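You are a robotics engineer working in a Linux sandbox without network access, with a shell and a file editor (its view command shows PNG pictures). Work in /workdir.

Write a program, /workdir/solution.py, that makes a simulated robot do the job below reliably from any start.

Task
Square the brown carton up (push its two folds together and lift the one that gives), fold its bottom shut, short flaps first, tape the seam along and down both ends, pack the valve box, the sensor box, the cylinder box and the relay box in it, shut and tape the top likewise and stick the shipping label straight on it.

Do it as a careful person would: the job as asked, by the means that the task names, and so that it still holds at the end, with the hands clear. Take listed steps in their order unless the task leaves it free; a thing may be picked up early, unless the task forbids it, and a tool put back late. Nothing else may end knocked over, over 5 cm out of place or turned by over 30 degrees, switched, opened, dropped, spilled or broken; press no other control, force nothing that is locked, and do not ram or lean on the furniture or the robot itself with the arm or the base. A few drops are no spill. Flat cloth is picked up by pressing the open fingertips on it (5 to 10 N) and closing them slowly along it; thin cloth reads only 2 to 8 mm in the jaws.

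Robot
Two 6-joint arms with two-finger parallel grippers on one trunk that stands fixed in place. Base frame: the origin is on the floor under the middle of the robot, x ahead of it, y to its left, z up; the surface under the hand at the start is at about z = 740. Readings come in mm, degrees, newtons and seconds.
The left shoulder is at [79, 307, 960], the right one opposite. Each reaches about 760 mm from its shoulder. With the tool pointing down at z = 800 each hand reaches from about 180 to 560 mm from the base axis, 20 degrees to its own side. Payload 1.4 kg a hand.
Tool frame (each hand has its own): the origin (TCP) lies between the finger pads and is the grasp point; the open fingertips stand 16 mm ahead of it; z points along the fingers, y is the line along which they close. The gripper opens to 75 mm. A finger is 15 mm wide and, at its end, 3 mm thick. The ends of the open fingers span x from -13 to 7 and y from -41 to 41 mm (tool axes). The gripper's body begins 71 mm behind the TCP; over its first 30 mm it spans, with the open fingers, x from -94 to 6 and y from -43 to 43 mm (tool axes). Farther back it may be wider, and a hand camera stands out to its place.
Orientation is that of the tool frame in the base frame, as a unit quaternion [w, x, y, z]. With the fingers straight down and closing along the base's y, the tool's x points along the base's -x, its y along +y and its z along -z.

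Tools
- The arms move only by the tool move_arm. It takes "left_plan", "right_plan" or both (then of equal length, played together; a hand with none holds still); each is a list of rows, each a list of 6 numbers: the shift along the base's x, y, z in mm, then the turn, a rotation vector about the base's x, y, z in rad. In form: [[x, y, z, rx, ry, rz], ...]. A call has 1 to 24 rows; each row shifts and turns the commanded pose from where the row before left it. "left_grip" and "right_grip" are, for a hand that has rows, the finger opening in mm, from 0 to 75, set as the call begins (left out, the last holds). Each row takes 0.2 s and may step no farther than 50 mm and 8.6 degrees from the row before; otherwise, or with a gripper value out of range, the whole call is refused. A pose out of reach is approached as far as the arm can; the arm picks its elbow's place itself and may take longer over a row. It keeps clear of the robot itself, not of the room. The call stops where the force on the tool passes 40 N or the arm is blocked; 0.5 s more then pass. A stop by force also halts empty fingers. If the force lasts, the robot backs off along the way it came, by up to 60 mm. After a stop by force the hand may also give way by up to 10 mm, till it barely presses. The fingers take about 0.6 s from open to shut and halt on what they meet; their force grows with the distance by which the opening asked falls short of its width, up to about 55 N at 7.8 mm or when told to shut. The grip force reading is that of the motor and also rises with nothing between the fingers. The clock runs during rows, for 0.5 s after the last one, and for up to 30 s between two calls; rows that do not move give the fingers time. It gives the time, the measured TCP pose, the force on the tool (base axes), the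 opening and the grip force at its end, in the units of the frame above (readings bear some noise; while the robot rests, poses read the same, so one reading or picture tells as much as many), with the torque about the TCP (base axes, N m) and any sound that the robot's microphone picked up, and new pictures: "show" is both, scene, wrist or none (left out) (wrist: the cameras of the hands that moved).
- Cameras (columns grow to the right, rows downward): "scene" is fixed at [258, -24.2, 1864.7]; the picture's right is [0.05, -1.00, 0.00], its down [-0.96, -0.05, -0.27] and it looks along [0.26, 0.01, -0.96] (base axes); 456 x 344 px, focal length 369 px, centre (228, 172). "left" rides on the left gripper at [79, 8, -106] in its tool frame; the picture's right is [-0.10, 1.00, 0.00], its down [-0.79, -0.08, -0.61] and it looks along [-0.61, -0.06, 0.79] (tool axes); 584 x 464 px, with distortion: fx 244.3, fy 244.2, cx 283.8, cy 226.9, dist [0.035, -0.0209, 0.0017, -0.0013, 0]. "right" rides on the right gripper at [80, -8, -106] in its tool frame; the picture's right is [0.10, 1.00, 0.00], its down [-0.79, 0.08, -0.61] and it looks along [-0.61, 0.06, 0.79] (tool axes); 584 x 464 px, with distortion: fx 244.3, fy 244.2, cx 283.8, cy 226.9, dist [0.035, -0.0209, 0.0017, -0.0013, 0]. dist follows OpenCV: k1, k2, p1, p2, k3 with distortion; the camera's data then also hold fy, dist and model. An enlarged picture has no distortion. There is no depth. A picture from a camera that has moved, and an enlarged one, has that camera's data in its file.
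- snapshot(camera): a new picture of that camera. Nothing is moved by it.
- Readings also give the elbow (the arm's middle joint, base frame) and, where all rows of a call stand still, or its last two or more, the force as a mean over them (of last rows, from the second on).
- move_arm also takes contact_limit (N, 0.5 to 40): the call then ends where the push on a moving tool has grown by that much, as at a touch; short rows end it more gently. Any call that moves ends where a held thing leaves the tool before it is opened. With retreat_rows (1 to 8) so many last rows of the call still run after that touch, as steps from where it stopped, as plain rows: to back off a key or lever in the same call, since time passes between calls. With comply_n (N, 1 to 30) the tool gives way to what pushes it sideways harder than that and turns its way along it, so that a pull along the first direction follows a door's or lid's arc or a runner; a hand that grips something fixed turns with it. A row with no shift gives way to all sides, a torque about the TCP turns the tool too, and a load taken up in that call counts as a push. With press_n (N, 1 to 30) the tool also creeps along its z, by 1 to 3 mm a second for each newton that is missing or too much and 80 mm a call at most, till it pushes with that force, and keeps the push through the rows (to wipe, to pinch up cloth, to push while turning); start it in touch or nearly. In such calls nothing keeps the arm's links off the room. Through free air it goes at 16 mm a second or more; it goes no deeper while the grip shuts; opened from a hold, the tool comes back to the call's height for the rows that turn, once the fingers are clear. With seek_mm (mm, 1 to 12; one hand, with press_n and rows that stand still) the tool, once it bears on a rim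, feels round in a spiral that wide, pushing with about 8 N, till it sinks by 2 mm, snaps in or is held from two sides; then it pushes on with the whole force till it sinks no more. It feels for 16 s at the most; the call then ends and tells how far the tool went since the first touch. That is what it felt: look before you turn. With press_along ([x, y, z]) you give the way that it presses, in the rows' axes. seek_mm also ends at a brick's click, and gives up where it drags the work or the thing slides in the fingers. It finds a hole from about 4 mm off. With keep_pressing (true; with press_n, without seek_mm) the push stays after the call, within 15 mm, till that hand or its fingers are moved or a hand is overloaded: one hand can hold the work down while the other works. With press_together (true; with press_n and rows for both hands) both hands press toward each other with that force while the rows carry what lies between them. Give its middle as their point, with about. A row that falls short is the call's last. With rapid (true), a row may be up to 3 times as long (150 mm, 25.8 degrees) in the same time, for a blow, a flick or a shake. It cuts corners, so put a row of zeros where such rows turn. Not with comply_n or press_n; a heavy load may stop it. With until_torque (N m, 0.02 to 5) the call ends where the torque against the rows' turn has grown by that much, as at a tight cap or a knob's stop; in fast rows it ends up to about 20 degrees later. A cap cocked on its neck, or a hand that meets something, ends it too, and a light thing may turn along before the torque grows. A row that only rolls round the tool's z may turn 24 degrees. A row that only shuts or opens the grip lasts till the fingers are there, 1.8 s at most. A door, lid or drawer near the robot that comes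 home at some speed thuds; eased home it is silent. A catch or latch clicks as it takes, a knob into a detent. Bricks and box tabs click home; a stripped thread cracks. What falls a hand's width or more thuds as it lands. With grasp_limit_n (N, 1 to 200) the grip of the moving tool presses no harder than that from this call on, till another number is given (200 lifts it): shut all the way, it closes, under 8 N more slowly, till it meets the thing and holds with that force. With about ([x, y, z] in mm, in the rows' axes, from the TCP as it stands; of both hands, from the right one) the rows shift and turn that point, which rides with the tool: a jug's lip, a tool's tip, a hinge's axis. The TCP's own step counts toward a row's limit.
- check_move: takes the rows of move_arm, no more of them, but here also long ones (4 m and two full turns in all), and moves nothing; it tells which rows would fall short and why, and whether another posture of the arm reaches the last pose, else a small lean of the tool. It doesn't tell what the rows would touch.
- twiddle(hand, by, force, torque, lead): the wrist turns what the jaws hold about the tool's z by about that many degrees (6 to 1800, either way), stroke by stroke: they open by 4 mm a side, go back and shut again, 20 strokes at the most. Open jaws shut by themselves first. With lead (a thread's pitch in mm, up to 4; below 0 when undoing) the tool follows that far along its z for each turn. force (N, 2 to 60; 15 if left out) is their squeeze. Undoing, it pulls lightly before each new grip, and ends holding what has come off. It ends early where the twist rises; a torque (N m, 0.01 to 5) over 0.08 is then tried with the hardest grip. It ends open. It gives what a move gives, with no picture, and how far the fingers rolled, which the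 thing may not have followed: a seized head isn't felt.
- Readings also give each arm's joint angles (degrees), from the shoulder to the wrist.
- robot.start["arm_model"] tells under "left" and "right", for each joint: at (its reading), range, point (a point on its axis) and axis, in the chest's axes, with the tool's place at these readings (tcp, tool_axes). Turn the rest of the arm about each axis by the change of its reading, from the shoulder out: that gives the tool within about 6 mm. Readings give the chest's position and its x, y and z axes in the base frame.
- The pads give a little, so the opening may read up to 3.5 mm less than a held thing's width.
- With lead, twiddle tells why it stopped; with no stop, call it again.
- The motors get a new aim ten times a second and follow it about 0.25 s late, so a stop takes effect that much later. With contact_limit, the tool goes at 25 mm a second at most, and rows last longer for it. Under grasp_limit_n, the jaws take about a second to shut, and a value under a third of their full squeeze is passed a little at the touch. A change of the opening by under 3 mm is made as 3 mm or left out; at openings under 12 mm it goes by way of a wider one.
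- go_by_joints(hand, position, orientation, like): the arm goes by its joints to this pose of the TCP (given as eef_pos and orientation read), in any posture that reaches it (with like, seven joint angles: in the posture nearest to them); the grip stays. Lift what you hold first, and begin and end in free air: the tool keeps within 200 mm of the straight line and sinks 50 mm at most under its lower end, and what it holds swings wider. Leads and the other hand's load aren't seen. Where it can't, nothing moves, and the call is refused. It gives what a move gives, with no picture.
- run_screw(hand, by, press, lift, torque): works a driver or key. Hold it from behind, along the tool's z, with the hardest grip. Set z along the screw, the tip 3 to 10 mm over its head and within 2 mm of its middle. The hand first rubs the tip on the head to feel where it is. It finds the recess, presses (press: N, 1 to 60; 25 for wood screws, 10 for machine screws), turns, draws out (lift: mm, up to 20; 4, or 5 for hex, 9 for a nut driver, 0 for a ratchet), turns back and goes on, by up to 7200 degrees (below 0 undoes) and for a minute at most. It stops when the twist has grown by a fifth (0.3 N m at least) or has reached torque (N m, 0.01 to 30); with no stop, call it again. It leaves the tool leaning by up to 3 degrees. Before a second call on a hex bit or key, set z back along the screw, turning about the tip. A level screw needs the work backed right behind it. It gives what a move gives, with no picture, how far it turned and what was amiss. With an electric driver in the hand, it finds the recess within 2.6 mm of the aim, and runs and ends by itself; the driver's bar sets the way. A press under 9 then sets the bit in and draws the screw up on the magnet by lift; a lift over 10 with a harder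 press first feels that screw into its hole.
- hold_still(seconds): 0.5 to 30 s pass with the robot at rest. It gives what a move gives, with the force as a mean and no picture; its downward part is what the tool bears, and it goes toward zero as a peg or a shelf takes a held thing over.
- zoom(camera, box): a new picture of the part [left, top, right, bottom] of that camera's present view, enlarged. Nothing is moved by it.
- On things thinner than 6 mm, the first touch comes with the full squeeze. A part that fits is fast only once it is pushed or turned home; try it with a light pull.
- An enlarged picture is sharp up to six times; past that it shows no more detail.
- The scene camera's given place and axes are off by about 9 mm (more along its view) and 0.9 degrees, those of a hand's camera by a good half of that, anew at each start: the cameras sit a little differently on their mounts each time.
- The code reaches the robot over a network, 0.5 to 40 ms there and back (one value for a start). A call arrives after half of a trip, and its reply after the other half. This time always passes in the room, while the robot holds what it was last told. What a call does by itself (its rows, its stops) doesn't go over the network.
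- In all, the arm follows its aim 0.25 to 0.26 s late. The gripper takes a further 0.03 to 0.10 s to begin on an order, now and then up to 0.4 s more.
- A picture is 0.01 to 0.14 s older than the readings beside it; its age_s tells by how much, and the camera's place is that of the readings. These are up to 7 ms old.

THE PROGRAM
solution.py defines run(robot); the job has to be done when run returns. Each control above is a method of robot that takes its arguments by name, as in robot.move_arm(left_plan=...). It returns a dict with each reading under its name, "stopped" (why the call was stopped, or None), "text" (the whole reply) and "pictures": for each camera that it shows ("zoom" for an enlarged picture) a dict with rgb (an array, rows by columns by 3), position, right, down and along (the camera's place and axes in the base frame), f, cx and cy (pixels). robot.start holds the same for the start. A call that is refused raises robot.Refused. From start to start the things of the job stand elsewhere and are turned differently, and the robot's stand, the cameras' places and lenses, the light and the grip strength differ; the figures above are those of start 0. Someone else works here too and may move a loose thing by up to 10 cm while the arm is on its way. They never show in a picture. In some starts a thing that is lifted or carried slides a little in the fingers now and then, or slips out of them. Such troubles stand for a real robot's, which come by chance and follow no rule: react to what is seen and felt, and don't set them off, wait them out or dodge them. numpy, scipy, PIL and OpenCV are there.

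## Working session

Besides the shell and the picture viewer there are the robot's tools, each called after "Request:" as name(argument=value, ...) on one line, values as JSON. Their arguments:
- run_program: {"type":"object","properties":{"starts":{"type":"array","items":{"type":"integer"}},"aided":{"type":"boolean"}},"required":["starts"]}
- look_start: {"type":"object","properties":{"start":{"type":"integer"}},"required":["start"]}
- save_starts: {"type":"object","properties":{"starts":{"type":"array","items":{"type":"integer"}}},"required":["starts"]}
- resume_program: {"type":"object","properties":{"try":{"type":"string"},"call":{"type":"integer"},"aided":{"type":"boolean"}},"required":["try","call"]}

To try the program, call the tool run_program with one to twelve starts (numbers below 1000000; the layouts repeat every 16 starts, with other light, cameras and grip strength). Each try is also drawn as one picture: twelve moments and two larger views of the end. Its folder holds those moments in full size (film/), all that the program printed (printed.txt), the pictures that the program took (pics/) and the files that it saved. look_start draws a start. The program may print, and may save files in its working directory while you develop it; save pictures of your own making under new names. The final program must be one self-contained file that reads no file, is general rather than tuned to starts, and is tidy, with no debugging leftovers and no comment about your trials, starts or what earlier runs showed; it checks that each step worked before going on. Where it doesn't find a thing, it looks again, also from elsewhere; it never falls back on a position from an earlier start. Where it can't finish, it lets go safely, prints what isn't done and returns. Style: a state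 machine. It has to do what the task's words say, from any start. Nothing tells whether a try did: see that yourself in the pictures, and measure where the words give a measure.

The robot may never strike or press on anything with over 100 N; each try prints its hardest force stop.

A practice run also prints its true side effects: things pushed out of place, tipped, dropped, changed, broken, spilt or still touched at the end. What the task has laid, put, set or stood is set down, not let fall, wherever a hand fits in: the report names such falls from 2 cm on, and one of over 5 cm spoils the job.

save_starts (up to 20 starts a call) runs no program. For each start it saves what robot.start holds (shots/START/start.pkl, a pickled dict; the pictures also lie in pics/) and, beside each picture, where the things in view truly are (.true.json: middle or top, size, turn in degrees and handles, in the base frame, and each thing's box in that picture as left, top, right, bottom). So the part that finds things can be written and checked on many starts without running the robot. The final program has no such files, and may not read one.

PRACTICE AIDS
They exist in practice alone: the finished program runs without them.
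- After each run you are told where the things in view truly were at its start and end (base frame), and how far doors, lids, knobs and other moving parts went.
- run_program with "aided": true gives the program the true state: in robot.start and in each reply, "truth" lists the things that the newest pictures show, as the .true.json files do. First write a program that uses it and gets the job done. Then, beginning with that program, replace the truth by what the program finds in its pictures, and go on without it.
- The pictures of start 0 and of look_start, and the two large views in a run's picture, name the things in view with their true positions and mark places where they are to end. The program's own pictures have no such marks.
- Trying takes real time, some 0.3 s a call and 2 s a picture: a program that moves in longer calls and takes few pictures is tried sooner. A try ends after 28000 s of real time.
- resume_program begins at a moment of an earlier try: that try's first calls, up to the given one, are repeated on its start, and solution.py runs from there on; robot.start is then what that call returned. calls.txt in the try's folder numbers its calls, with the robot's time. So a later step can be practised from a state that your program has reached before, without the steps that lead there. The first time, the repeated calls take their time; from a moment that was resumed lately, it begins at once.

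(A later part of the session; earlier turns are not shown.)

Request:
run_program(starts=[58,59,60,61,62,63,64,65,66,67,68,69])

```text
start 58: the program ran to its end; ended at 606 s after 450 calls; force stops 0; side effects: pk cylinder on the floor; picture: runs/098_start58/film.png
truly, at the start (base frame, mm): brown carton middle [560.0, -212.0, 742.0], turned -106.0 degrees; valve box middle [432.0, 139.0, 758.0], turned -137.0 degrees; brown carton inside top [517.0, -200.0, 818.0], turned -106.0 degrees; sensor box middle [579.0, 6.0, 754.0], turned 105.0 degrees; cylinder box middle [382.0, -46.0, 756.0], turned -121.0 degrees; relay box middle [477.0, 41.0, 757.0], turned 133.0 degrees; shipping label middle [712.0, -17.0, 815.0], turned -110.0 degrees; brown carton front bottom flap middle [474.0, -187.0, 742.0], turned to 0.0 degrees (shut 90.0, open 0.0); brown carton back bottom flap middle [432.0, -331.0, 751.0], turned to 0.0 degrees (shut 90.0, open 0.0); brown carton left bottom flap middle [488.0, -155.0, 748.0], turned to 0.0 degrees (shut 90.0, open 0.0); brown carton back wall middle [518.0, -356.0, 751.0], turned to 178.0 degrees (shut 90.0, open 0.0); brown carton left wall middle [569.0, -179.0, 748.0], turned to 2.0 degrees (shut 90.0, open 0.0); brown carton front top flap middle [645.0, -237.0, 742.0], turned to 0.0 degrees (shut 90.0, open 0.0); brown carton left top flap middle [651.0, -202.0, 748.0], turned to 0.0 degrees (shut 90.0, open 0.0); red scrap tray middle [570.0, 700.0, 752.0], turned -90.0 degrees; brown carton back top flap middle [603.0, -381.0, 751.0], turned to 0.0 degrees (shut 90.0, open 0.0)
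truly, at the end (base frame, mm): brown carton middle [508.0, -202.0, 792.0], turned -71.0 degrees; valve box middle [386.0, -244.0, 765.0], turned 109.0 degrees; brown carton inside top [436.0, -227.0, 748.0], turned -71.0 degrees; sensor box middle [476.0, -216.0, 761.0], turned -71.0 degrees; cylinder box middle [377.0, -53.0, 16.0], turned 76.0 degrees; relay box middle [477.0, 41.0, 757.0], turned 133.0 degrees; shipping label middle [712.0, -17.0, 815.0], turned -110.0 degrees; brown carton back top flap middle [366.0, -259.0, 881.0], turned to 0.4 degrees (shut 90.0, open 0.0); brown carton right top flap middle [474.0, -336.0, 877.0], turned to -0.0 degrees (shut 90.0, open 0.0); brown carton back wall middle [365.0, -259.0, 792.0], turned to 92.6 degrees (shut 90.0, open 0.0)
truly, parts that move: brown carton front bottom flap turns from 90 (shut) to 0 (open) degrees: 0 at the start, -1.6 to 90.5 on the way, 90.3 at the end; brown carton back bottom flap turns from 90 (shut) to 0 (open) degrees: 0 at the start, -6.7 to 90.7 on the way, 90.2 at the end; brown carton left bottom flap turns from 90 (shut) to 0 (open) degrees: 0 at the start, 0 to 172 on the way, 90 at the end; brown carton back wall turns from 90 (shut) to 0 (open) degrees: 178 at the start, 47.9 to 178 on the way, 92.6 at the end; brown carton left wall turns from 90 (shut) to 0 (open) degrees: 2 at the start, 2 to 132.1 on the way, 87.4 at the end; brown carton front top flap turns from 90 (shut) to 0 (open) degrees: 0 at the start, 0 to 2.5 on the way, 1.1 at the end; brown carton left top flap turns from 90 (shut) to 0 (open) degrees: 0 at the start, 0 to 1.5 on the way, 1.1 at the end; brown carton back top flap turns from 90 (shut) to 0 (open) degrees: 0 at the start, -1 to 6.5 on the way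, 0.4 at the end
pack: no clear way to take the sensor box
pack: the cylinder box is not where it was
pack: the cylinder box is not where it was
pack: the cylinder box is not where it was
pack: no clear way to take the cylinder box
pack: the cylinder box is not where it was
not done: boxes packed, top shut, top taped, tape gun put back, label stuck on

start 59: the program ran to its end; ended at 860 s after 561 calls; force stops 1, the hardest at 40 N; side effects: none; picture: runs/098_start59/film.png
truly, at the start (base frame, mm): brown carton middle [431.0, -118.0, 742.0], turned -95.0 degrees; valve box middle [247.0, -40.0, 758.0], turned -88.0 degrees; brown carton inside top [387.0, -114.0, 818.0], turned -95.0 degrees; sensor box middle [334.0, 163.0, 754.0], turned -155.0 degrees; cylinder box middle [325.0, 285.0, 756.0], turned -54.0 degrees; relay box middle [586.0, 253.0, 757.0], turned -60.0 degrees; shipping label middle [450.0, 108.0, 815.0], turned -115.0 degrees; brown carton left bottom flap middle [350.0, -75.0, 748.0], turned to 0.0 degrees (shut 90.0, open 0.0); brown carton front bottom flap middle [343.0, -110.0, 742.0], turned to 0.0 degrees (shut 90.0, open 0.0); brown carton left wall middle [435.0, -83.0, 748.0], turned to 2.0 degrees (shut 90.0, open 0.0); brown carton back bottom flap middle [329.0, -259.0, 751.0], turned to 0.0 degrees (shut 90.0, open 0.0); brown carton back wall middle [417.0, -267.0, 751.0], turned to 178.0 degrees (shut 90.0, open 0.0); label feeder middle [478.0, 95.0, 777.0], turned -115.0 degrees; brown carton left top flap middle [519.0, -91.0, 748.0], turned to 0.0 degrees (shut 90.0, open 0.0); red scrap tray middle [420.0, 800.0, 752.0], turned -90.0 degrees; brown carton front top flap middle [520.0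, -127.0, 742.0], turned to 0.0 degrees (shut 90.0, open 0.0)
truly, at the end (base frame, mm): brown carton middle [492.0, -94.0, 792.0], turned -53.0 degrees; shipping label middle [398.0, -170.0, 845.0], turned -140.0 degrees; red tape gun middle [429.0, -544.0, 769.0], turned 17.0 degrees; label feeder middle [478.0, 95.0, 777.0], turned -115.0 degrees
truly, parts that move: brown carton left bottom flap turns from 90 (shut) to 0 (open) degrees: 0 at the start, 0 to 172 on the way, 89.7 at the end; brown carton front bottom flap turns from 90 (shut) to 0 (open) degrees: 0 at the start, 0 to 90.5 on the way, 90 at the end; brown carton left wall turns from 90 (shut) to 0 (open) degrees: 2 at the start, 2 to 135 on the way, 87.4 at the end; brown carton back bottom flap turns from 90 (shut) to 0 (open) degrees: 0 at the start, -10.8 to 90.7 on the way, 90 at the end; brown carton back wall turns from 90 (shut) to 0 (open) degrees: 178 at the start, 45 to 178 on the way, 92.6 at the end; brown carton left top flap turns from 90 (shut) to 0 (open) degrees: 0 at the start, 0 to 172 on the way, 99.6 at the end; brown carton front top flap turns from 90 (shut) to 0 (open) degrees: 0 at the start, -0.8 to 90.6 on the way, 90.5 at the end; brown carton back top flap turns from 90 (shut) to 0 (open) degrees: 0 at the start, 0 to 90.6 on the way, 90.4 at the end
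turn_over: the arm was stopped (stopped in row 16 (right hand): the force on the tool passed its limit at 40 N (the readings are from after the stop); the commanded pose is now the measured one)
all done

start 60: the program ran to its end; ended at 862 s after 569 calls; force stops 0; side effects: none; picture: runs/098_start60/film.png
truly, at the start (base frame, mm): valve box middle [367.0, -83.0, 758.0], turned 2.0 degrees; brown carton inside top [493.0, -249.0, 818.0], turned -103.0 degrees; sensor box middle [655.0, 177.0, 754.0], turned -132.0 degrees; cylinder box middle [367.0, 45.0, 756.0], turned 129.0 degrees; relay box middle [461.0, 177.0, 757.0], turned 39.0 degrees; shipping label middle [497.0, -13.0, 815.0], turned -59.0 degrees; brown carton front bottom flap middle [450.0, -239.0, 742.0], turned to 0.0 degrees (shut 90.0, open 0.0); label feeder middle [524.0, 3.0, 777.0], turned -59.0 degrees; brown carton left bottom flap middle [462.0, -206.0, 748.0], turned to 0.0 degrees (shut 90.0, open 0.0); brown carton back bottom flap middle [415.0, -385.0, 751.0], turned to 0.0 degrees (shut 90.0, open 0.0); brown carton right bottom flap middle [411.0, -420.0, 744.0], turned to -0.0 degrees (shut 90.0, open 0.0); brown carton left wall middle [545.0, -225.0, 748.0], turned to 2.0 degrees (shut 90.0, open 0.0); brown carton back wall middle [502.0, -405.0, 751.0], turned to 178.0 degrees (shut 90.0, open 0.0); brown carton left top flap middle [627.0, -245.0, 748.0], turned to 0.0 degrees (shut 90.0, open 0.0); brown carton front top flap middle [623.0, -280.0, 742.0], turned to 0.0 degrees (shut 90.0, open 0.0); brown carton back top flap middle [588.0, -426.0, 751.0], turned to 0.0 degrees (shut 90.0, open 0.0)
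truly, at the end (base frame, mm): brown carton middle [493.0, -139.0, 792.0], turned -51.0 degrees; shipping label middle [404.0, -210.0, 845.0], turned -142.0 degrees
truly, parts that move: brown carton front bottom flap turns from 90 (shut) to 0 (open) degrees: 0 at the start, 0 to 90.5 on the way, 90 at the end; brown carton left bottom flap turns from 90 (shut) to 0 (open) degrees: 0 at the start, 0 to 172 on the way, 89.7 at the end; brown carton back bottom flap turns from 90 (shut) to 0 (open) degrees: 0 at the start, -11.1 to 90.7 on the way, 90 at the end; brown carton right bottom flap turns from 90 (shut) to 0 (open) degrees: -0 at the start, -0 to 172 on the way, 89.7 at the end; brown carton left wall turns from 90 (shut) to 0 (open) degrees: 2 at the start, 2 to 135 on the way, 87.4 at the end; brown carton back wall turns from 90 (shut) to 0 (open) degrees: 178 at the start, 45 to 178 on the way, 92.6 at the end; brown carton left top flap turns from 90 (shut) to 0 (open) degrees: 0 at the start, 0 to 172 on the way, 99.7 at the end; brown carton front top flap turns from 90 (shut) to 0 (open) degrees: 0 at the start, -0.9 to 90.6 on the way, 90.5 at the end
all done

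start 61: the program ran to its end; ended at 848 s after 568 calls; force stops 0; side effects: none; picture: runs/098_start61/film.png
truly, at the start (base frame, mm): brown carton middle [471.0, -189.0, 742.0], turned -73.0 degrees; valve box middle [549.0, 4.0, 758.0], turned -11.0 degrees; brown carton inside top [428.0, -202.0, 818.0], turned -73.0 degrees; sensor box middle [665.0, 247.0, 754.0], turned -51.0 degrees; cylinder box middle [437.0, 79.0, 756.0], turned 7.0 degrees; relay box middle [439.0, 222.0, 757.0], turned -39.0 degrees; shipping label middle [682.0, 13.0, 815.0], turned -89.0 degrees; brown carton left bottom flap middle [379.0, -180.0, 748.0], turned to 0.0 degrees (shut 90.0, open 0.0); brown carton front bottom flap middle [386.0, -215.0, 742.0], turned to 0.0 degrees (shut 90.0, open 0.0); brown carton left wall middle [461.0, -156.0, 748.0], turned to 2.0 degrees (shut 90.0, open 0.0); brown carton back bottom flap middle [429.0, -359.0, 751.0], turned to 0.0 degrees (shut 90.0, open 0.0); brown carton left top flap middle [542.0, -131.0, 748.0], turned to 0.0 degrees (shut 90.0, open 0.0); brown carton front top flap middle [556.0, -163.0, 742.0], turned to 0.0 degrees (shut 90.0, open 0.0); brown carton back wall middle [514.0, -333.0, 751.0], turned to 178.0 degrees (shut 90.0, open 0.0); brown carton back top flap middle [599.0, -307.0, 751.0], turned to 0.0 degrees (shut 90.0, open 0.0)
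truly, at the end (base frame, mm): brown carton middle [508.0, -105.0, 792.0], turned -49.0 degrees; shipping label middle [422.0, -183.0, 845.0], turned -139.0 degrees
truly, parts that move: brown carton left bottom flap turns from 90 (shut) to 0 (open) degrees: 0 at the start, 0 to 172 on the way, 89.7 at the end; brown carton front bottom flap turns from 90 (shut) to 0 (open) degrees: 0 at the start, -1.7 to 90.5 on the way, 90 at the end; brown carton left wall turns from 90 (shut) to 0 (open) degrees: 2 at the start, 2 to 135 on the way, 87.4 at the end; brown carton back bottom flap turns from 90 (shut) to 0 (open) degrees: 0 at the start, -10.2 to 90.8 on the way, 90 at the end; brown carton left top flap turns from 90 (shut) to 0 (open) degrees: 0 at the start, 0 to 172 on the way, 99.5 at the end; brown carton front top flap turns from 90 (shut) to 0 (open) degrees: 0 at the start, -2.2 to 90.6 on the way, 90.5 at the end; brown carton back wall turns from 90 (shut) to 0 (open) degrees: 178 at the start, 45 to 178 on the way, 92.6 at the end; brown carton back top flap turns from 90 (shut) to 0 (open) degrees: 0 at the start, -0.6 to 90.6 on the way, 90.4 at the end
fold_long_flaps: the arm was stopped (stopped in row 1 (left hand): the arm was blocked (hand on something outside); the commanded pose is now the measured one)
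all done

start 62: the program ran to its end; ended at 776 s after 538 calls; force stops 0; side effects: none; picture: runs/098_start62/film.png
truly, at the start (base frame, mm): brown carton middle [470.0, -205.0, 742.0], turned -90.0 degrees; valve box middle [669.0, 112.0, 758.0], turned 172.0 degrees; brown carton inside top [425.0, -205.0, 818.0], turned -90.0 degrees; sensor box middle [483.0, 261.0, 754.0], turned 2.0 degrees; cylinder box middle [391.0, 44.0, 756.0], turned -81.0 degrees; relay box middle [518.0, 183.0, 757.0], turned -68.0 degrees; shipping label middle [615.0, 10.0, 815.0], turned -90.0 degrees; brown carton left bottom flap middle [385.0, -170.0, 748.0], turned to 0.0 degrees (shut 90.0, open 0.0); brown carton front bottom flap middle [381.0, -205.0, 742.0], turned to 0.0 degrees (shut 90.0, open 0.0); brown carton left wall middle [470.0, -170.0, 748.0], turned to 2.0 degrees (shut 90.0, open 0.0); brown carton back bottom flap middle [381.0, -355.0, 751.0], turned to 0.0 degrees (shut 90.0, open 0.0); brown carton back wall middle [470.0, -355.0, 751.0], turned to 178.0 degrees (shut 90.0, open 0.0); brown carton left top flap middle [555.0, -170.0, 748.0], turned to 0.0 degrees (shut 90.0, open 0.0); brown carton front top flap middle [559.0, -205.0, 742.0], turned to 0.0 degrees (shut 90.0, open 0.0); brown carton back top flap middle [559.0, -355.0, 751.0], turned to 0.0 degrees (shut 90.0, open 0.0); label feeder middle [646.0, 10.0, 777.0], turned -90.0 degrees
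truly, at the end (base frame, mm): brown carton middle [502.0, -110.0, 792.0], turned -49.0 degrees; shipping label middle [415.0, -190.0, 845.0], turned -139.0 degrees
truly, parts that move: brown carton left bottom flap turns from 90 (shut) to 0 (open) degrees: 0 at the start, 0 to 172 on the way, 89.7 at the end; brown carton front bottom flap turns from 90 (shut) to 0 (open) degrees: 0 at the start, -1.3 to 90.6 on the way, 90 at the end; brown carton left wall turns from 90 (shut) to 0 (open) degrees: 2 at the start, 2 to 135 on the way, 87.4 at the end; brown carton back bottom flap turns from 90 (shut) to 0 (open) degrees: 0 at the start, -9.7 to 90.7 on the way, 90 at the end; brown carton back wall turns from 90 (shut) to 0 (open) degrees: 178 at the start, 45 to 178 on the way, 92.6 at the end; brown carton left top flap turns from 90 (shut) to 0 (open) degrees: 0 at the start, 0 to 172 on the way, 98.3 at the end; brown carton front top flap turns from 90 (shut) to 0 (open) degrees: 0 at the start, -0.5 to 90.5 on the way, 90.5 at the end; brown carton back top flap turns from 90 (shut) to 0 (open) degrees: 0 at the start, -1.2 to 90.6 on the way, 90.5 at the end
pack: the valve box is not where it was
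all done

start 63: the program ran to its end; ended at 801 s after 544 calls; force stops 0; side effects: none; picture: runs/098_start63/film.png
truly, at the start (base frame, mm): brown carton middle [446.0, -217.0, 742.0], turned -82.0 degrees; valve box middle [375.0, 65.0, 758.0], turned 145.0 degrees; brown carton inside top [402.0, -224.0, 818.0], turned -82.0 degrees; sensor box middle [361.0, 217.0, 754.0], turned 71.0 degrees; cylinder box middle [480.0, 123.0, 756.0], turned -97.0 degrees; relay box middle [654.0, 272.0, 757.0], turned -132.0 degrees; shipping label middle [605.0, 66.0, 815.0], turned -87.0 degrees; brown carton left bottom flap middle [357.0, -195.0, 748.0], turned to 0.0 degrees (shut 90.0, open 0.0); brown carton front bottom flap middle [359.0, -230.0, 742.0], turned to 0.0 degrees (shut 90.0, open 0.0); brown carton left wall middle [441.0, -182.0, 748.0], turned to 2.0 degrees (shut 90.0, open 0.0); brown carton left top flap middle [525.0, -170.0, 748.0], turned to 0.0 degrees (shut 90.0, open 0.0); brown carton back bottom flap middle [381.0, -378.0, 751.0], turned to 0.0 degrees (shut 90.0, open 0.0); brown carton front top flap middle [534.0, -204.0, 742.0], turned to 0.0 degrees (shut 90.0, open 0.0); brown carton back wall middle [468.0, -365.0, 751.0], turned to 178.0 degrees (shut 90.0, open 0.0); brown carton back top flap middle [556.0, -352.0, 751.0], turned to 0.0 degrees (shut 90.0, open 0.0); label feeder middle [636.0, 68.0, 777.0], turned -87.0 degrees
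truly, at the end (base frame, mm): brown carton middle [506.0, -104.0, 792.0], turned -48.0 degrees; shipping label middle [419.0, -184.0, 846.0], turned -139.0 degrees
truly, parts that move: brown carton left bottom flap turns from 90 (shut) to 0 (open) degrees: 0 at the start, 0 to 172 on the way, 89.7 at the end; brown carton front bottom flap turns from 90 (shut) to 0 (open) degrees: 0 at the start, -1.6 to 90.5 on the way, 90 at the end; brown carton left wall turns from 90 (shut) to 0 (open) degrees: 2 at the start, 2 to 135 on the way, 87.4 at the end; brown carton left top flap turns from 90 (shut) to 0 (open) degrees: 0 at the start, 0 to 172 on the way, 98.2 at the end; brown carton back bottom flap turns from 90 (shut) to 0 (open) degrees: 0 at the start, -11.8 to 90.6 on the way, 90 at the end; brown carton front top flap turns from 90 (shut) to 0 (open) degrees: 0 at the start, -0.9 to 90.5 on the way, 90.5 at the end; brown carton back wall turns from 90 (shut) to 0 (open) degrees: 178 at the start, 45 to 178 on the way, 92.6 at the end; brown carton back top flap turns from 90 (shut) to 0 (open) degrees: 0 at the start, -0.8 to 90.6 on the way, 90.4 at the end
all done

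start 64: the program ran to its end; ended at 824 s after 559 calls; force stops 0; side effects: none; picture: runs/098_start64/film.png
truly, at the start (base frame, mm): brown carton middle [520.0, -255.0, 742.0], turned -90.0 degrees; valve box middle [570.0, -93.0, 758.0], turned -175.0 degrees; brown carton inside top [475.0, -255.0, 818.0], turned -90.0 degrees; sensor box middle [627.0, 161.0, 754.0], turned 123.0 degrees; cylinder box middle [505.0, 33.0, 756.0], turned 67.0 degrees; relay box middle [389.0, 53.0, 757.0], turned -84.0 degrees; shipping label middle [665.0, -40.0, 815.0], turned -90.0 degrees; brown carton front bottom flap middle [431.0, -255.0, 742.0], turned to 0.0 degrees (shut 90.0, open 0.0); brown carton left bottom flap middle [435.0, -220.0, 748.0], turned to 0.0 degrees (shut 90.0, open 0.0); brown carton back bottom flap middle [431.0, -405.0, 751.0], turned to 0.0 degrees (shut 90.0, open 0.0); brown carton left wall middle [520.0, -220.0, 748.0], turned to 2.0 degrees (shut 90.0, open 0.0); brown carton back wall middle [520.0, -405.0, 751.0], turned to 178.0 degrees (shut 90.0, open 0.0); brown carton left top flap middle [605.0, -220.0, 748.0], turned to 0.0 degrees (shut 90.0, open 0.0); brown carton front top flap middle [609.0, -255.0, 742.0], turned to 0.0 degrees (shut 90.0, open 0.0); brown carton back top flap middle [609.0, -405.0, 751.0], turned to 0.0 degrees (shut 90.0, open 0.0); label feeder middle [696.0, -40.0, 777.0], turned -90.0 degrees
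truly, at the end (base frame, mm): brown carton middle [501.0, -110.0, 792.0], turned -51.0 degrees; shipping label middle [413.0, -189.0, 845.0], turned -140.0 degrees
truly, parts that move: brown carton front bottom flap turns from 90 (shut) to 0 (open) degrees: 0 at the start, -1.6 to 90.6 on the way, 90 at the end; brown carton left bottom flap turns from 90 (shut) to 0 (open) degrees: 0 at the start, 0 to 172 on the way, 89.7 at the end; brown carton back bottom flap turns from 90 (shut) to 0 (open) degrees: 0 at the start, -10.1 to 90.8 on the way, 90 at the end; brown carton left wall turns from 90 (shut) to 0 (open) degrees: 2 at the start, 2 to 135 on the way, 87.4 at the end; brown carton back wall turns from 90 (shut) to 0 (open) degrees: 178 at the start, 45 to 178 on the way, 92.6 at the end; brown carton left top flap turns from 90 (shut) to 0 (open) degrees: 0 at the start, 0 to 172 on the way, 98.5 at the end; brown carton front top flap turns from 90 (shut) to 0 (open) degrees: 0 at the start, -1.9 to 90.5 on the way, 90.5 at the end; brown carton back top flap turns from 90 (shut) to 0 (open) degrees: 0 at the start, -1.8 to 90.6 on the way, 90.5 at the end
all done

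start 65: the program ran to its end; ended at 772 s after 539 calls; force stops 0; side effects: none; picture: runs/098_start65/film.png
truly, at the start (base frame, mm): brown carton middle [520.0, -205.0, 742.0], turned -90.0 degrees; valve box middle [457.0, 202.0, 758.0], turned -145.0 degrees; brown carton inside top [475.0, -205.0, 818.0], turned -90.0 degrees; sensor box middle [409.0, 15.0, 754.0], turned -85.0 degrees; cylinder box middle [610.0, 170.0, 756.0], turned 90.0 degrees; relay box middle [574.0, -47.0, 757.0], turned 66.0 degrees; shipping label middle [665.0, 10.0, 815.0], turned -90.0 degrees; brown carton left bottom flap middle [435.0, -170.0, 748.0], turned to 0.0 degrees (shut 90.0, open 0.0); brown carton front bottom flap middle [431.0, -205.0, 742.0], turned to 0.0 degrees (shut 90.0, open 0.0); brown carton left wall middle [520.0, -170.0, 748.0], turned to 2.0 degrees (shut 90.0, open 0.0); brown carton back bottom flap middle [431.0, -355.0, 751.0], turned to 0.0 degrees (shut 90.0, open 0.0); brown carton back wall middle [520.0, -355.0, 751.0], turned to 178.0 degrees (shut 90.0, open 0.0); brown carton left top flap middle [605.0, -170.0, 748.0], turned to 0.0 degrees (shut 90.0, open 0.0); brown carton front top flap middle [609.0, -205.0, 742.0], turned to 0.0 degrees (shut 90.0, open 0.0)
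truly, at the end (base frame, mm): brown carton middle [509.0, -101.0, 792.0], turned -47.0 degrees; shipping label middle [425.0, -185.0, 845.0], turned -136.0 degrees
truly, parts that move: brown carton left bottom flap turns from 90 (shut) to 0 (open) degrees: 0 at the start, 0 to 172 on the way, 89.7 at the end; brown carton front bottom flap turns from 90 (shut) to 0 (open) degrees: 0 at the start, -1.9 to 90.5 on the way, 90 at the end; brown carton left wall turns from 90 (shut) to 0 (open) degrees: 2 at the start, 2 to 135 on the way, 87.4 at the end; brown carton back bottom flap turns from 90 (shut) to 0 (open) degrees: 0 at the start, -10.6 to 90.5 on the way, 90 at the end; brown carton back wall turns from 90 (shut) to 0 (open) degrees: 178 at the start, 45 to 178 on the way, 92.6 at the end; brown carton left top flap turns from 90 (shut) to 0 (open) degrees: 0 at the start, 0 to 172 on the way, 98.8 at the end; brown carton front top flap turns from 90 (shut) to 0 (open) degrees: 0 at the start, -1.2 to 90.5 on the way, 90.5 at the end; brown carton back top flap turns from 90 (shut) to 0 (open) degrees: 0 at the start, -0.5 to 90.6 on the way, 90.4 at the end
all done

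start 66: the program ran to its end; ended at 914 s after 629 calls; force stops 0; side effects: none; picture: runs/098_start66/film.png
truly, at the start (base frame, mm): brown carton middle [520.0, -205.0, 742.0], turned -90.0 degrees; valve box middle [633.0, 165.0, 758.0], turned -150.0 degrees; brown carton inside top [475.0, -205.0, 818.0], turned -90.0 degrees; sensor box middle [423.0, 197.0, 754.0], turned -33.0 degrees; cylinder box middle [495.0, 81.0, 756.0], turned 106.0 degrees; relay box middle [550.0, 277.0, 757.0], turned 53.0 degrees; shipping label middle [665.0, 10.0, 815.0], turned -90.0 degrees; brown carton left bottom flap middle [435.0, -170.0, 748.0], turned to 0.0 degrees (shut 90.0, open 0.0); brown carton front bottom flap middle [431.0, -205.0, 742.0], turned to 0.0 degrees (shut 90.0, open 0.0); brown carton left wall middle [520.0, -170.0, 748.0], turned to 2.0 degrees (shut 90.0, open 0.0); brown carton back bottom flap middle [431.0, -355.0, 751.0], turned to 0.0 degrees (shut 90.0, open 0.0); brown carton back wall middle [520.0, -355.0, 751.0], turned to 178.0 degrees (shut 90.0, open 0.0); brown carton left top flap middle [605.0, -170.0, 748.0], turned to 0.0 degrees (shut 90.0, open 0.0); brown carton front top flap middle [609.0, -205.0, 742.0], turned to 0.0 degrees (shut 90.0, open 0.0)
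truly, at the end (base frame, mm): brown carton middle [496.0, -101.0, 792.0], turned -49.0 degrees; shipping label middle [409.0, -183.0, 845.0], turned -138.0 degrees
truly, parts that move: brown carton left bottom flap turns from 90 (shut) to 0 (open) degrees: 0 at the start, 0 to 172 on the way, 89.7 at the end; brown carton front bottom flap turns from 90 (shut) to 0 (open) degrees: 0 at the start, -3.7 to 90.6 on the way, 90 at the end; brown carton left wall turns from 90 (shut) to 0 (open) degrees: 2 at the start, 2 to 131.5 on the way, 87.4 at the end; brown carton back bottom flap turns from 90 (shut) to 0 (open) degrees: 0 at the start, -10.2 to 90.8 on the way, 90 at the end; brown carton back wall turns from 90 (shut) to 0 (open) degrees: 178 at the start, 48.5 to 178 on the way, 92.6 at the end; brown carton left top flap turns from 90 (shut) to 0 (open) degrees: 0 at the start, 0 to 172 on the way, 99.3 at the end; brown carton front top flap turns from 90 (shut) to 0 (open) degrees: 0 at the start, -0.7 to 90.6 on the way, 90.5 at the end; brown carton back top flap turns from 90 (shut) to 0 (open) degrees: 0 at the start, -0.4 to 90.6 on the way, 90.4 at the end
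pack: the arm was stopped (stopped in row 5 (right hand): the held thing left the tool; the commanded pose is now the measured one)
pack: the arm was stopped (stopped in row 3 (left hand): the held thing left the tool; the commanded pose is now the measured one)
all done

start 67: the program ran to its end; ended at 810 s after 539 calls; force stops 0; side effects: none; picture: runs/098_start67/film.png
truly, at the start (base frame, mm): brown carton middle [312.0, -93.0, 742.0], turned -59.0 degrees; valve box middle [439.0, 136.0, 758.0], turned -11.0 degrees; brown carton inside top [274.0, -116.0, 818.0], turned -59.0 degrees; sensor box middle [572.0, 311.0, 754.0], turned 60.0 degrees; cylinder box middle [297.0, 168.0, 756.0], turned 171.0 degrees; relay box middle [479.0, 249.0, 757.0], turned 60.0 degrees; shipping label middle [566.0, 118.0, 815.0], turned -93.0 degrees; brown carton left wall middle [294.0, -63.0, 748.0], turned to 2.0 degrees (shut 90.0, open 0.0); brown carton left bottom flap middle [221.0, -106.0, 748.0], turned to 0.0 degrees (shut 90.0, open 0.0); brown carton front bottom flap middle [236.0, -139.0, 742.0], turned to 0.0 degrees (shut 90.0, open 0.0); brown carton left top flap middle [367.0, -20.0, 748.0], turned to 0.0 degrees (shut 90.0, open 0.0); brown carton front top flap middle [389.0, -48.0, 742.0], turned to 0.0 degrees (shut 90.0, open 0.0); label feeder middle [597.0, 117.0, 777.0], turned -93.0 degrees; brown carton back wall middle [388.0, -222.0, 751.0], turned to 178.0 degrees (shut 90.0, open 0.0); brown carton back bottom flap middle [312.0, -268.0, 751.0], turned to 0.0 degrees (shut 90.0, open 0.0); brown carton back top flap middle [465.0, -177.0, 751.0], turned to 0.0 degrees (shut 90.0, open 0.0)
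truly, at the end (base frame, mm): brown carton middle [503.0, -106.0, 792.0], turned -51.0 degrees; shipping label middle [412.0, -182.0, 845.0], turned -141.0 degrees; red tape gun middle [425.0, -496.0, 769.0], turned 24.0 degrees
truly, parts that move: brown carton left wall turns from 90 (shut) to 0 (open) degrees: 2 at the start, 2 to 135 on the way, 87.4 at the end; brown carton left bottom flap turns from 90 (shut) to 0 (open) degrees: 0 at the start, 0 to 172 on the way, 89.7 at the end; brown carton front bottom flap turns from 90 (shut) to 0 (open) degrees: 0 at the start, 0 to 90.6 on the way, 90 at the end; brown carton left top flap turns from 90 (shut) to 0 (open) degrees: 0 at the start, 0 to 172 on the way, 98.5 at the end; brown carton front top flap turns from 90 (shut) to 0 (open) degrees: 0 at the start, -1.4 to 90.5 on the way, 90.5 at the end; brown carton back wall turns from 90 (shut) to 0 (open) degrees: 178 at the start, 45 to 178 on the way, 92.6 at the end; brown carton back bottom flap turns from 90 (shut) to 0 (open) degrees: 0 at the start, -6.7 to 90.6 on the way, 90 at the end; brown carton back top flap turns from 90 (shut) to 0 (open) degrees: 0 at the start, 0 to 90.6 on the way, 90.4 at the end
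all done

start 68: the program ran to its end; ended at 868 s after 579 calls; force stops 0; side effects: none; picture: runs/098_start68/film.png
truly, at the start (base frame, mm): brown carton middle [497.0, -312.0, 742.0], turned -100.0 degrees; valve box middle [637.0, 125.0, 758.0], turned -9.0 degrees; brown carton inside top [453.0, -304.0, 818.0], turned -100.0 degrees; sensor box middle [434.0, -104.0, 754.0], turned 175.0 degrees; cylinder box middle [419.0, 43.0, 756.0], turned 44.0 degrees; relay box middle [402.0, 166.0, 757.0], turned -60.0 degrees; shipping label middle [535.0, -37.0, 815.0], turned -102.0 degrees; brown carton left bottom flap middle [419.0, -263.0, 748.0], turned to 0.0 degrees (shut 90.0, open 0.0); brown carton front bottom flap middle [409.0, -297.0, 742.0], turned to 0.0 degrees (shut 90.0, open 0.0); brown carton left wall middle [503.0, -278.0, 748.0], turned to 2.0 degrees (shut 90.0, open 0.0); brown carton back bottom flap middle [383.0, -444.0, 751.0], turned to 0.0 degrees (shut 90.0, open 0.0); brown carton left top flap middle [586.0, -293.0, 748.0], turned to 0.0 degrees (shut 90.0, open 0.0); brown carton back wall middle [470.0, -460.0, 751.0], turned to 178.0 degrees (shut 90.0, open 0.0); label feeder middle [565.0, -43.0, 777.0], turned -102.0 degrees; brown carton front top flap middle [584.0, -328.0, 742.0], turned to 0.0 degrees (shut 90.0, open 0.0); brown carton back top flap middle [557.0, -476.0, 751.0], turned to 0.0 degrees (shut 90.0, open 0.0)
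truly, at the end (base frame, mm): brown carton middle [490.0, -127.0, 792.0], turned -51.0 degrees; valve box middle [390.0, -209.0, 765.0], turned 129.0 degrees; shipping label middle [399.0, -204.0, 845.0], turned -141.0 degrees
truly, parts that move: brown carton left bottom flap turns from 90 (shut) to 0 (open) degrees: 0 at the start, 0 to 172 on the way, 89.7 at the end; brown carton front bottom flap turns from 90 (shut) to 0 (open) degrees: 0 at the start, -0.5 to 90.6 on the way, 90 at the end; brown carton left wall turns from 90 (shut) to 0 (open) degrees: 2 at the start, 2 to 135 on the way, 87.4 at the end; brown carton back bottom flap turns from 90 (shut) to 0 (open) degrees: 0 at the start, -11.1 to 90.9 on the way, 90 at the end; brown carton left top flap turns from 90 (shut) to 0 (open) degrees: 0 at the start, 0 to 172 on the way, 99.5 at the end; brown carton back wall turns from 90 (shut) to 0 (open) degrees: 178 at the start, 45 to 178 on the way, 92.6 at the end; brown carton front top flap turns from 90 (shut) to 0 (open) degrees: 0 at the start, -1 to 90.6 on the way, 90.5 at the end; brown carton back top flap turns from 90 (shut) to 0 (open) degrees: 0 at the start, -1.2 to 90.6 on the way, 90.4 at the end
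pack: the arm was stopped (stopped in row 5 (left hand): the held thing left the tool; the commanded pose is now the measured one)
all done

start 69: the program ran to its end; ended at 732 s after 507 calls; force stops 0; side effects: none; picture: runs/098_start69/film.png
truly, at the start (base frame, mm): brown carton middle [420.0, -105.0, 742.0], turned -90.0 degrees; valve box middle [462.0, 112.0, 758.0], turned 30.0 degrees; brown carton inside top [375.0, -105.0, 818.0], turned -90.0 degrees; sensor box middle [295.0, 196.0, 754.0], turned 175.0 degrees; cylinder box middle [303.0, 260.0, 756.0], turned 0.0 degrees; relay box middle [389.0, 335.0, 757.0], turned -121.0 degrees; shipping label middle [565.0, 110.0, 815.0], turned -90.0 degrees; brown carton left bottom flap middle [335.0, -70.0, 748.0], turned to 0.0 degrees (shut 90.0, open 0.0); brown carton front bottom flap middle [331.0, -105.0, 742.0], turned to 0.0 degrees (shut 90.0, open 0.0); brown carton left wall middle [420.0, -70.0, 748.0], turned to 2.0 degrees (shut 90.0, open 0.0); brown carton back bottom flap middle [331.0, -255.0, 751.0], turned to 0.0 degrees (shut 90.0, open 0.0); brown carton left top flap middle [505.0, -70.0, 748.0], turned to 0.0 degrees (shut 90.0, open 0.0); brown carton back wall middle [420.0, -255.0, 751.0], turned to 178.0 degrees (shut 90.0, open 0.0); brown carton front top flap middle [509.0, -105.0, 742.0], turned to 0.0 degrees (shut 90.0, open 0.0); label feeder middle [596.0, 110.0, 777.0], turned -90.0 degrees; brown carton back top flap middle [509.0, -255.0, 751.0], turned to 0.0 degrees (shut 90.0, open 0.0)
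truly, at the end (base frame, mm): brown carton middle [490.0, -101.0, 792.0], turned -50.0 degrees; shipping label middle [401.0, -179.0, 845.0], turned -139.0 degrees; red tape gun middle [472.0, -495.0, 769.0], turned 29.0 degrees
truly, parts that move: brown carton left bottom flap turns from 90 (shut) to 0 (open) degrees: 0 at the start, 0 to 172 on the way, 89.7 at the end; brown carton front bottom flap turns from 90 (shut) to 0 (open) degrees: 0 at the start, -2.6 to 90.5 on the way, 90 at the end; brown carton left wall turns from 90 (shut) to 0 (open) degrees: 2 at the start, 2 to 133.2 on the way, 87.4 at the end; brown carton back bottom flap turns from 90 (shut) to 0 (open) degrees: 0 at the start, -11.4 to 90.6 on the way, 90 at the end; brown carton left top flap turns from 90 (shut) to 0 (open) degrees: 0 at the start, 0 to 172 on the way, 98.1 at the end; brown carton back wall turns from 90 (shut) to 0 (open) degrees: 178 at the start, 46.8 to 178 on the way, 92.6 at the end; brown carton front top flap turns from 90 (shut) to 0 (open) degrees: 0 at the start, -1.2 to 90.5 on the way, 90.5 at the end; brown carton back top flap turns from 90 (shut) to 0 (open) degrees: 0 at the start, 0 to 90.6 on the way, 90.4 at the end
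all done
```

```bash
cd /workdir && ls && wc -l solution.py src/*.py && ls runs | tail -20 && cat runs/098_start58/printed.txt
```

```text
__pycache__
build.py
ctx
data.py
dry.out
dry.py
e1.py
ed.py
facts.py
far.py
final.py
gap.py
good_094.py
greys.py
gunlooks.py
harness.py
held.py
labels.py
lay.py
laymap.py
layouts.pkl
lg
lint.py
log.txt
meet.py
meet2.py
meet3.py
meet4.py
meet5.py
mont.py
o2.txt
old
ortho.py
pics
pv.py
py
rect.py
recview.py
regress.out
regress.py
replay.py
runs
shape.py
shots
show.sh
solution.py
src
src_079
src_084
src_087
src_091
src_097
src_098
src_bak_059
start0
stress.out
stress.py
stub.py
surveytest.py
t.py
t1.py
t2.py
t3.py
tapes.py
topview.py
truth.py
v
viz.py
why.py
  2484 solution.py
   137 src/a_geometry.py
   229 src/b_arms.py
   322 src/c_things.py
   232 src/d_room.py
   379 src/e_strokes.py
   460 src/f_eyes.py
   729 src/g_job.py
  4972 total
097_start50
097_start51
097_start52
097_start53
097_start54
097_start55
097_start56
097_start57
098_start58
098_start59
098_start60
098_start61
098_start62
098_start63
098_start64
098_start65
098_start66
098_start67
098_start68
098_start69
pack: no clear way to take the sensor box
pack: the cylinder box is not where it was
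pack: the cylinder box is not where it was
pack: the cylinder box is not where it was
pack: no clear way to take the cylinder box
pack: the cylinder box is not where it was
not done: boxes packed, top shut, top taped, tape gun put back, label stuck on
```

View /workdir/runs/098_start58/film.png

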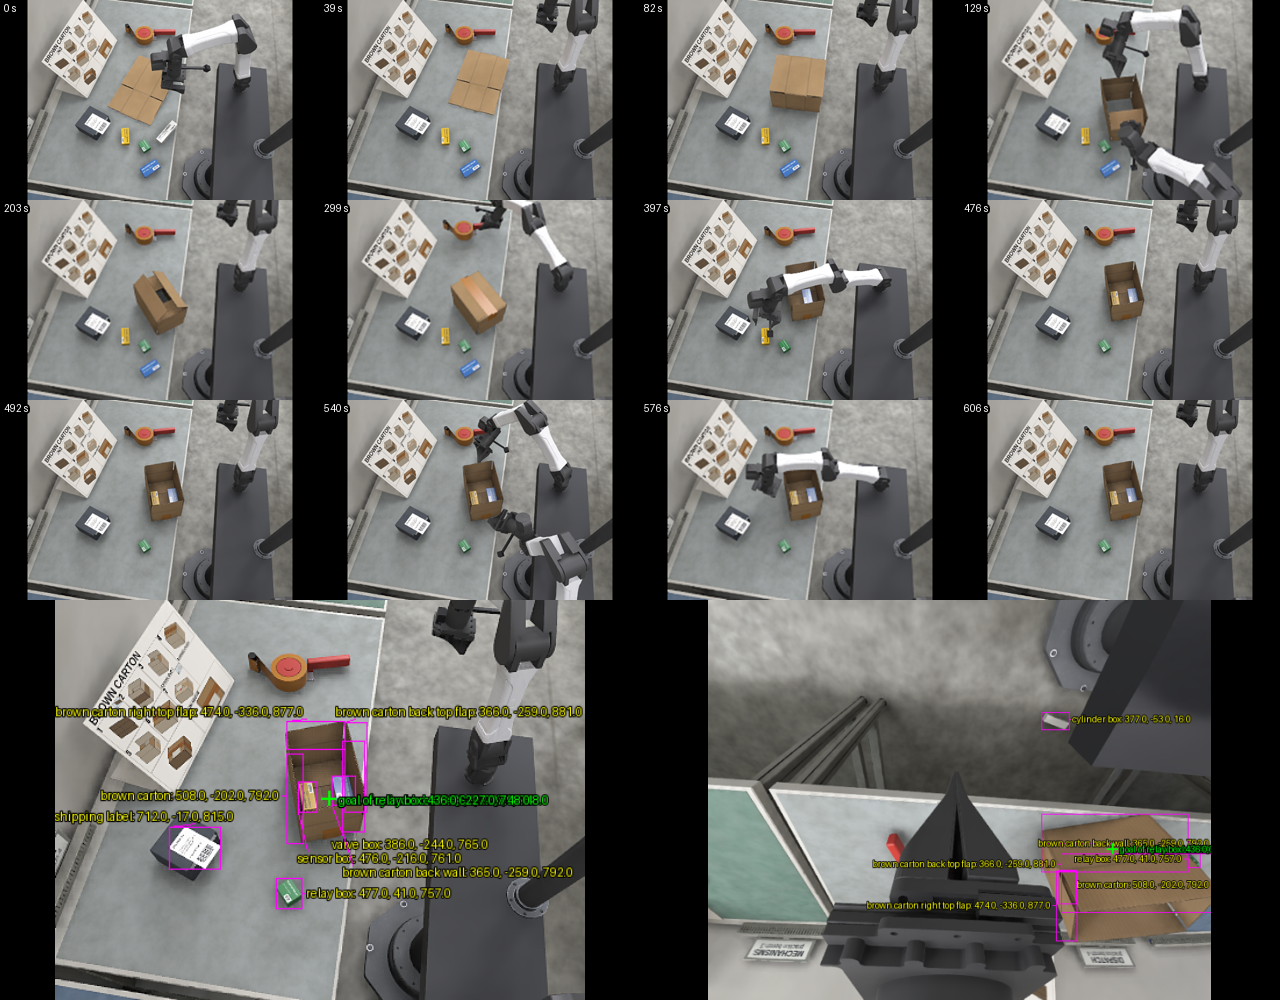

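```bash
cd /workdir && head -40 runs/098_start58/calls.txt | cut -c1-260; ls runs/098_start58/pics | head -40; ls runs/098_start58/film runs/098_start58
```

```text
1 2.5 s move_arm
2 2.5 s snapshot
3 6.0 s snapshot
4 12.0 s move_arm
5 13.1 s hold_still
6 13.1 s zoom
7 13.1 s snapshot
8 15.1 s move_arm
9 17.6 s move_arm
10 18.8 s move_arm
11 20.6 s move_arm
12 22.1 s move_arm
13 22.8 s move_arm
14 24.0 s move_arm
15 25.1 s move_arm
16 28.1 s move_arm
17 29.1 s hold_still
18 29.1 s zoom
19 29.2 s snapshot
20 35.0 s move_arm
21 37.1 s move_arm
22 39.5 s move_arm
23 39.5 s snapshot
24 43.8 s move_arm
25 44.8 s hold_still
26 44.8 s zoom
27 44.9 s snapshot
28 44.9 s snapshot
29 47.2 s move_arm
30 47.9 s move_arm
31 49.3 s move_arm
32 54.6 s move_arm
33 57.4 s move_arm
34 60.3 s move_arm
35 75.3 s hold_still
36 78.7 s move_arm
37 81.9 s move_arm
38 81.9 s snapshot
39 87.7 s move_arm
40 88.6 s move_arm
000_left.json
000_left.png
000_right.json
000_right.png
000_scene.json
000_scene.png
002_scene.json
002_scene.png
003_scene.json
003_scene.png
007_zoom.json
007_zoom.png
008_left.json
008_left.png
022_zoom.json
022_zoom.png
023_right.json
023_right.png
028_scene.json
028_scene.png
032_zoom.json
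032_zoom.png
033_left.json
033_left.png
034_right.json
034_right.png
048_scene.json
048_scene.png
053_zoom.json
053_zoom.png
054_left.json
054_left.png
064_scene.json
064_scene.png
067_zoom.json
067_zoom.png
068_left.json
068_left.png
069_right.json
069_right.png
runs/098_start58:
calls.txt
film
film.png
pics
printed.txt
solution.py

runs/098_start58/film:
00_0s.png
01_39s.png
02_82s.png
03_129s.png
04_203s.png
05_299s.png
06_397s.png
07_476s.png
08_492s.png
09_540s.png
10_576s.png
11_606s.png
```

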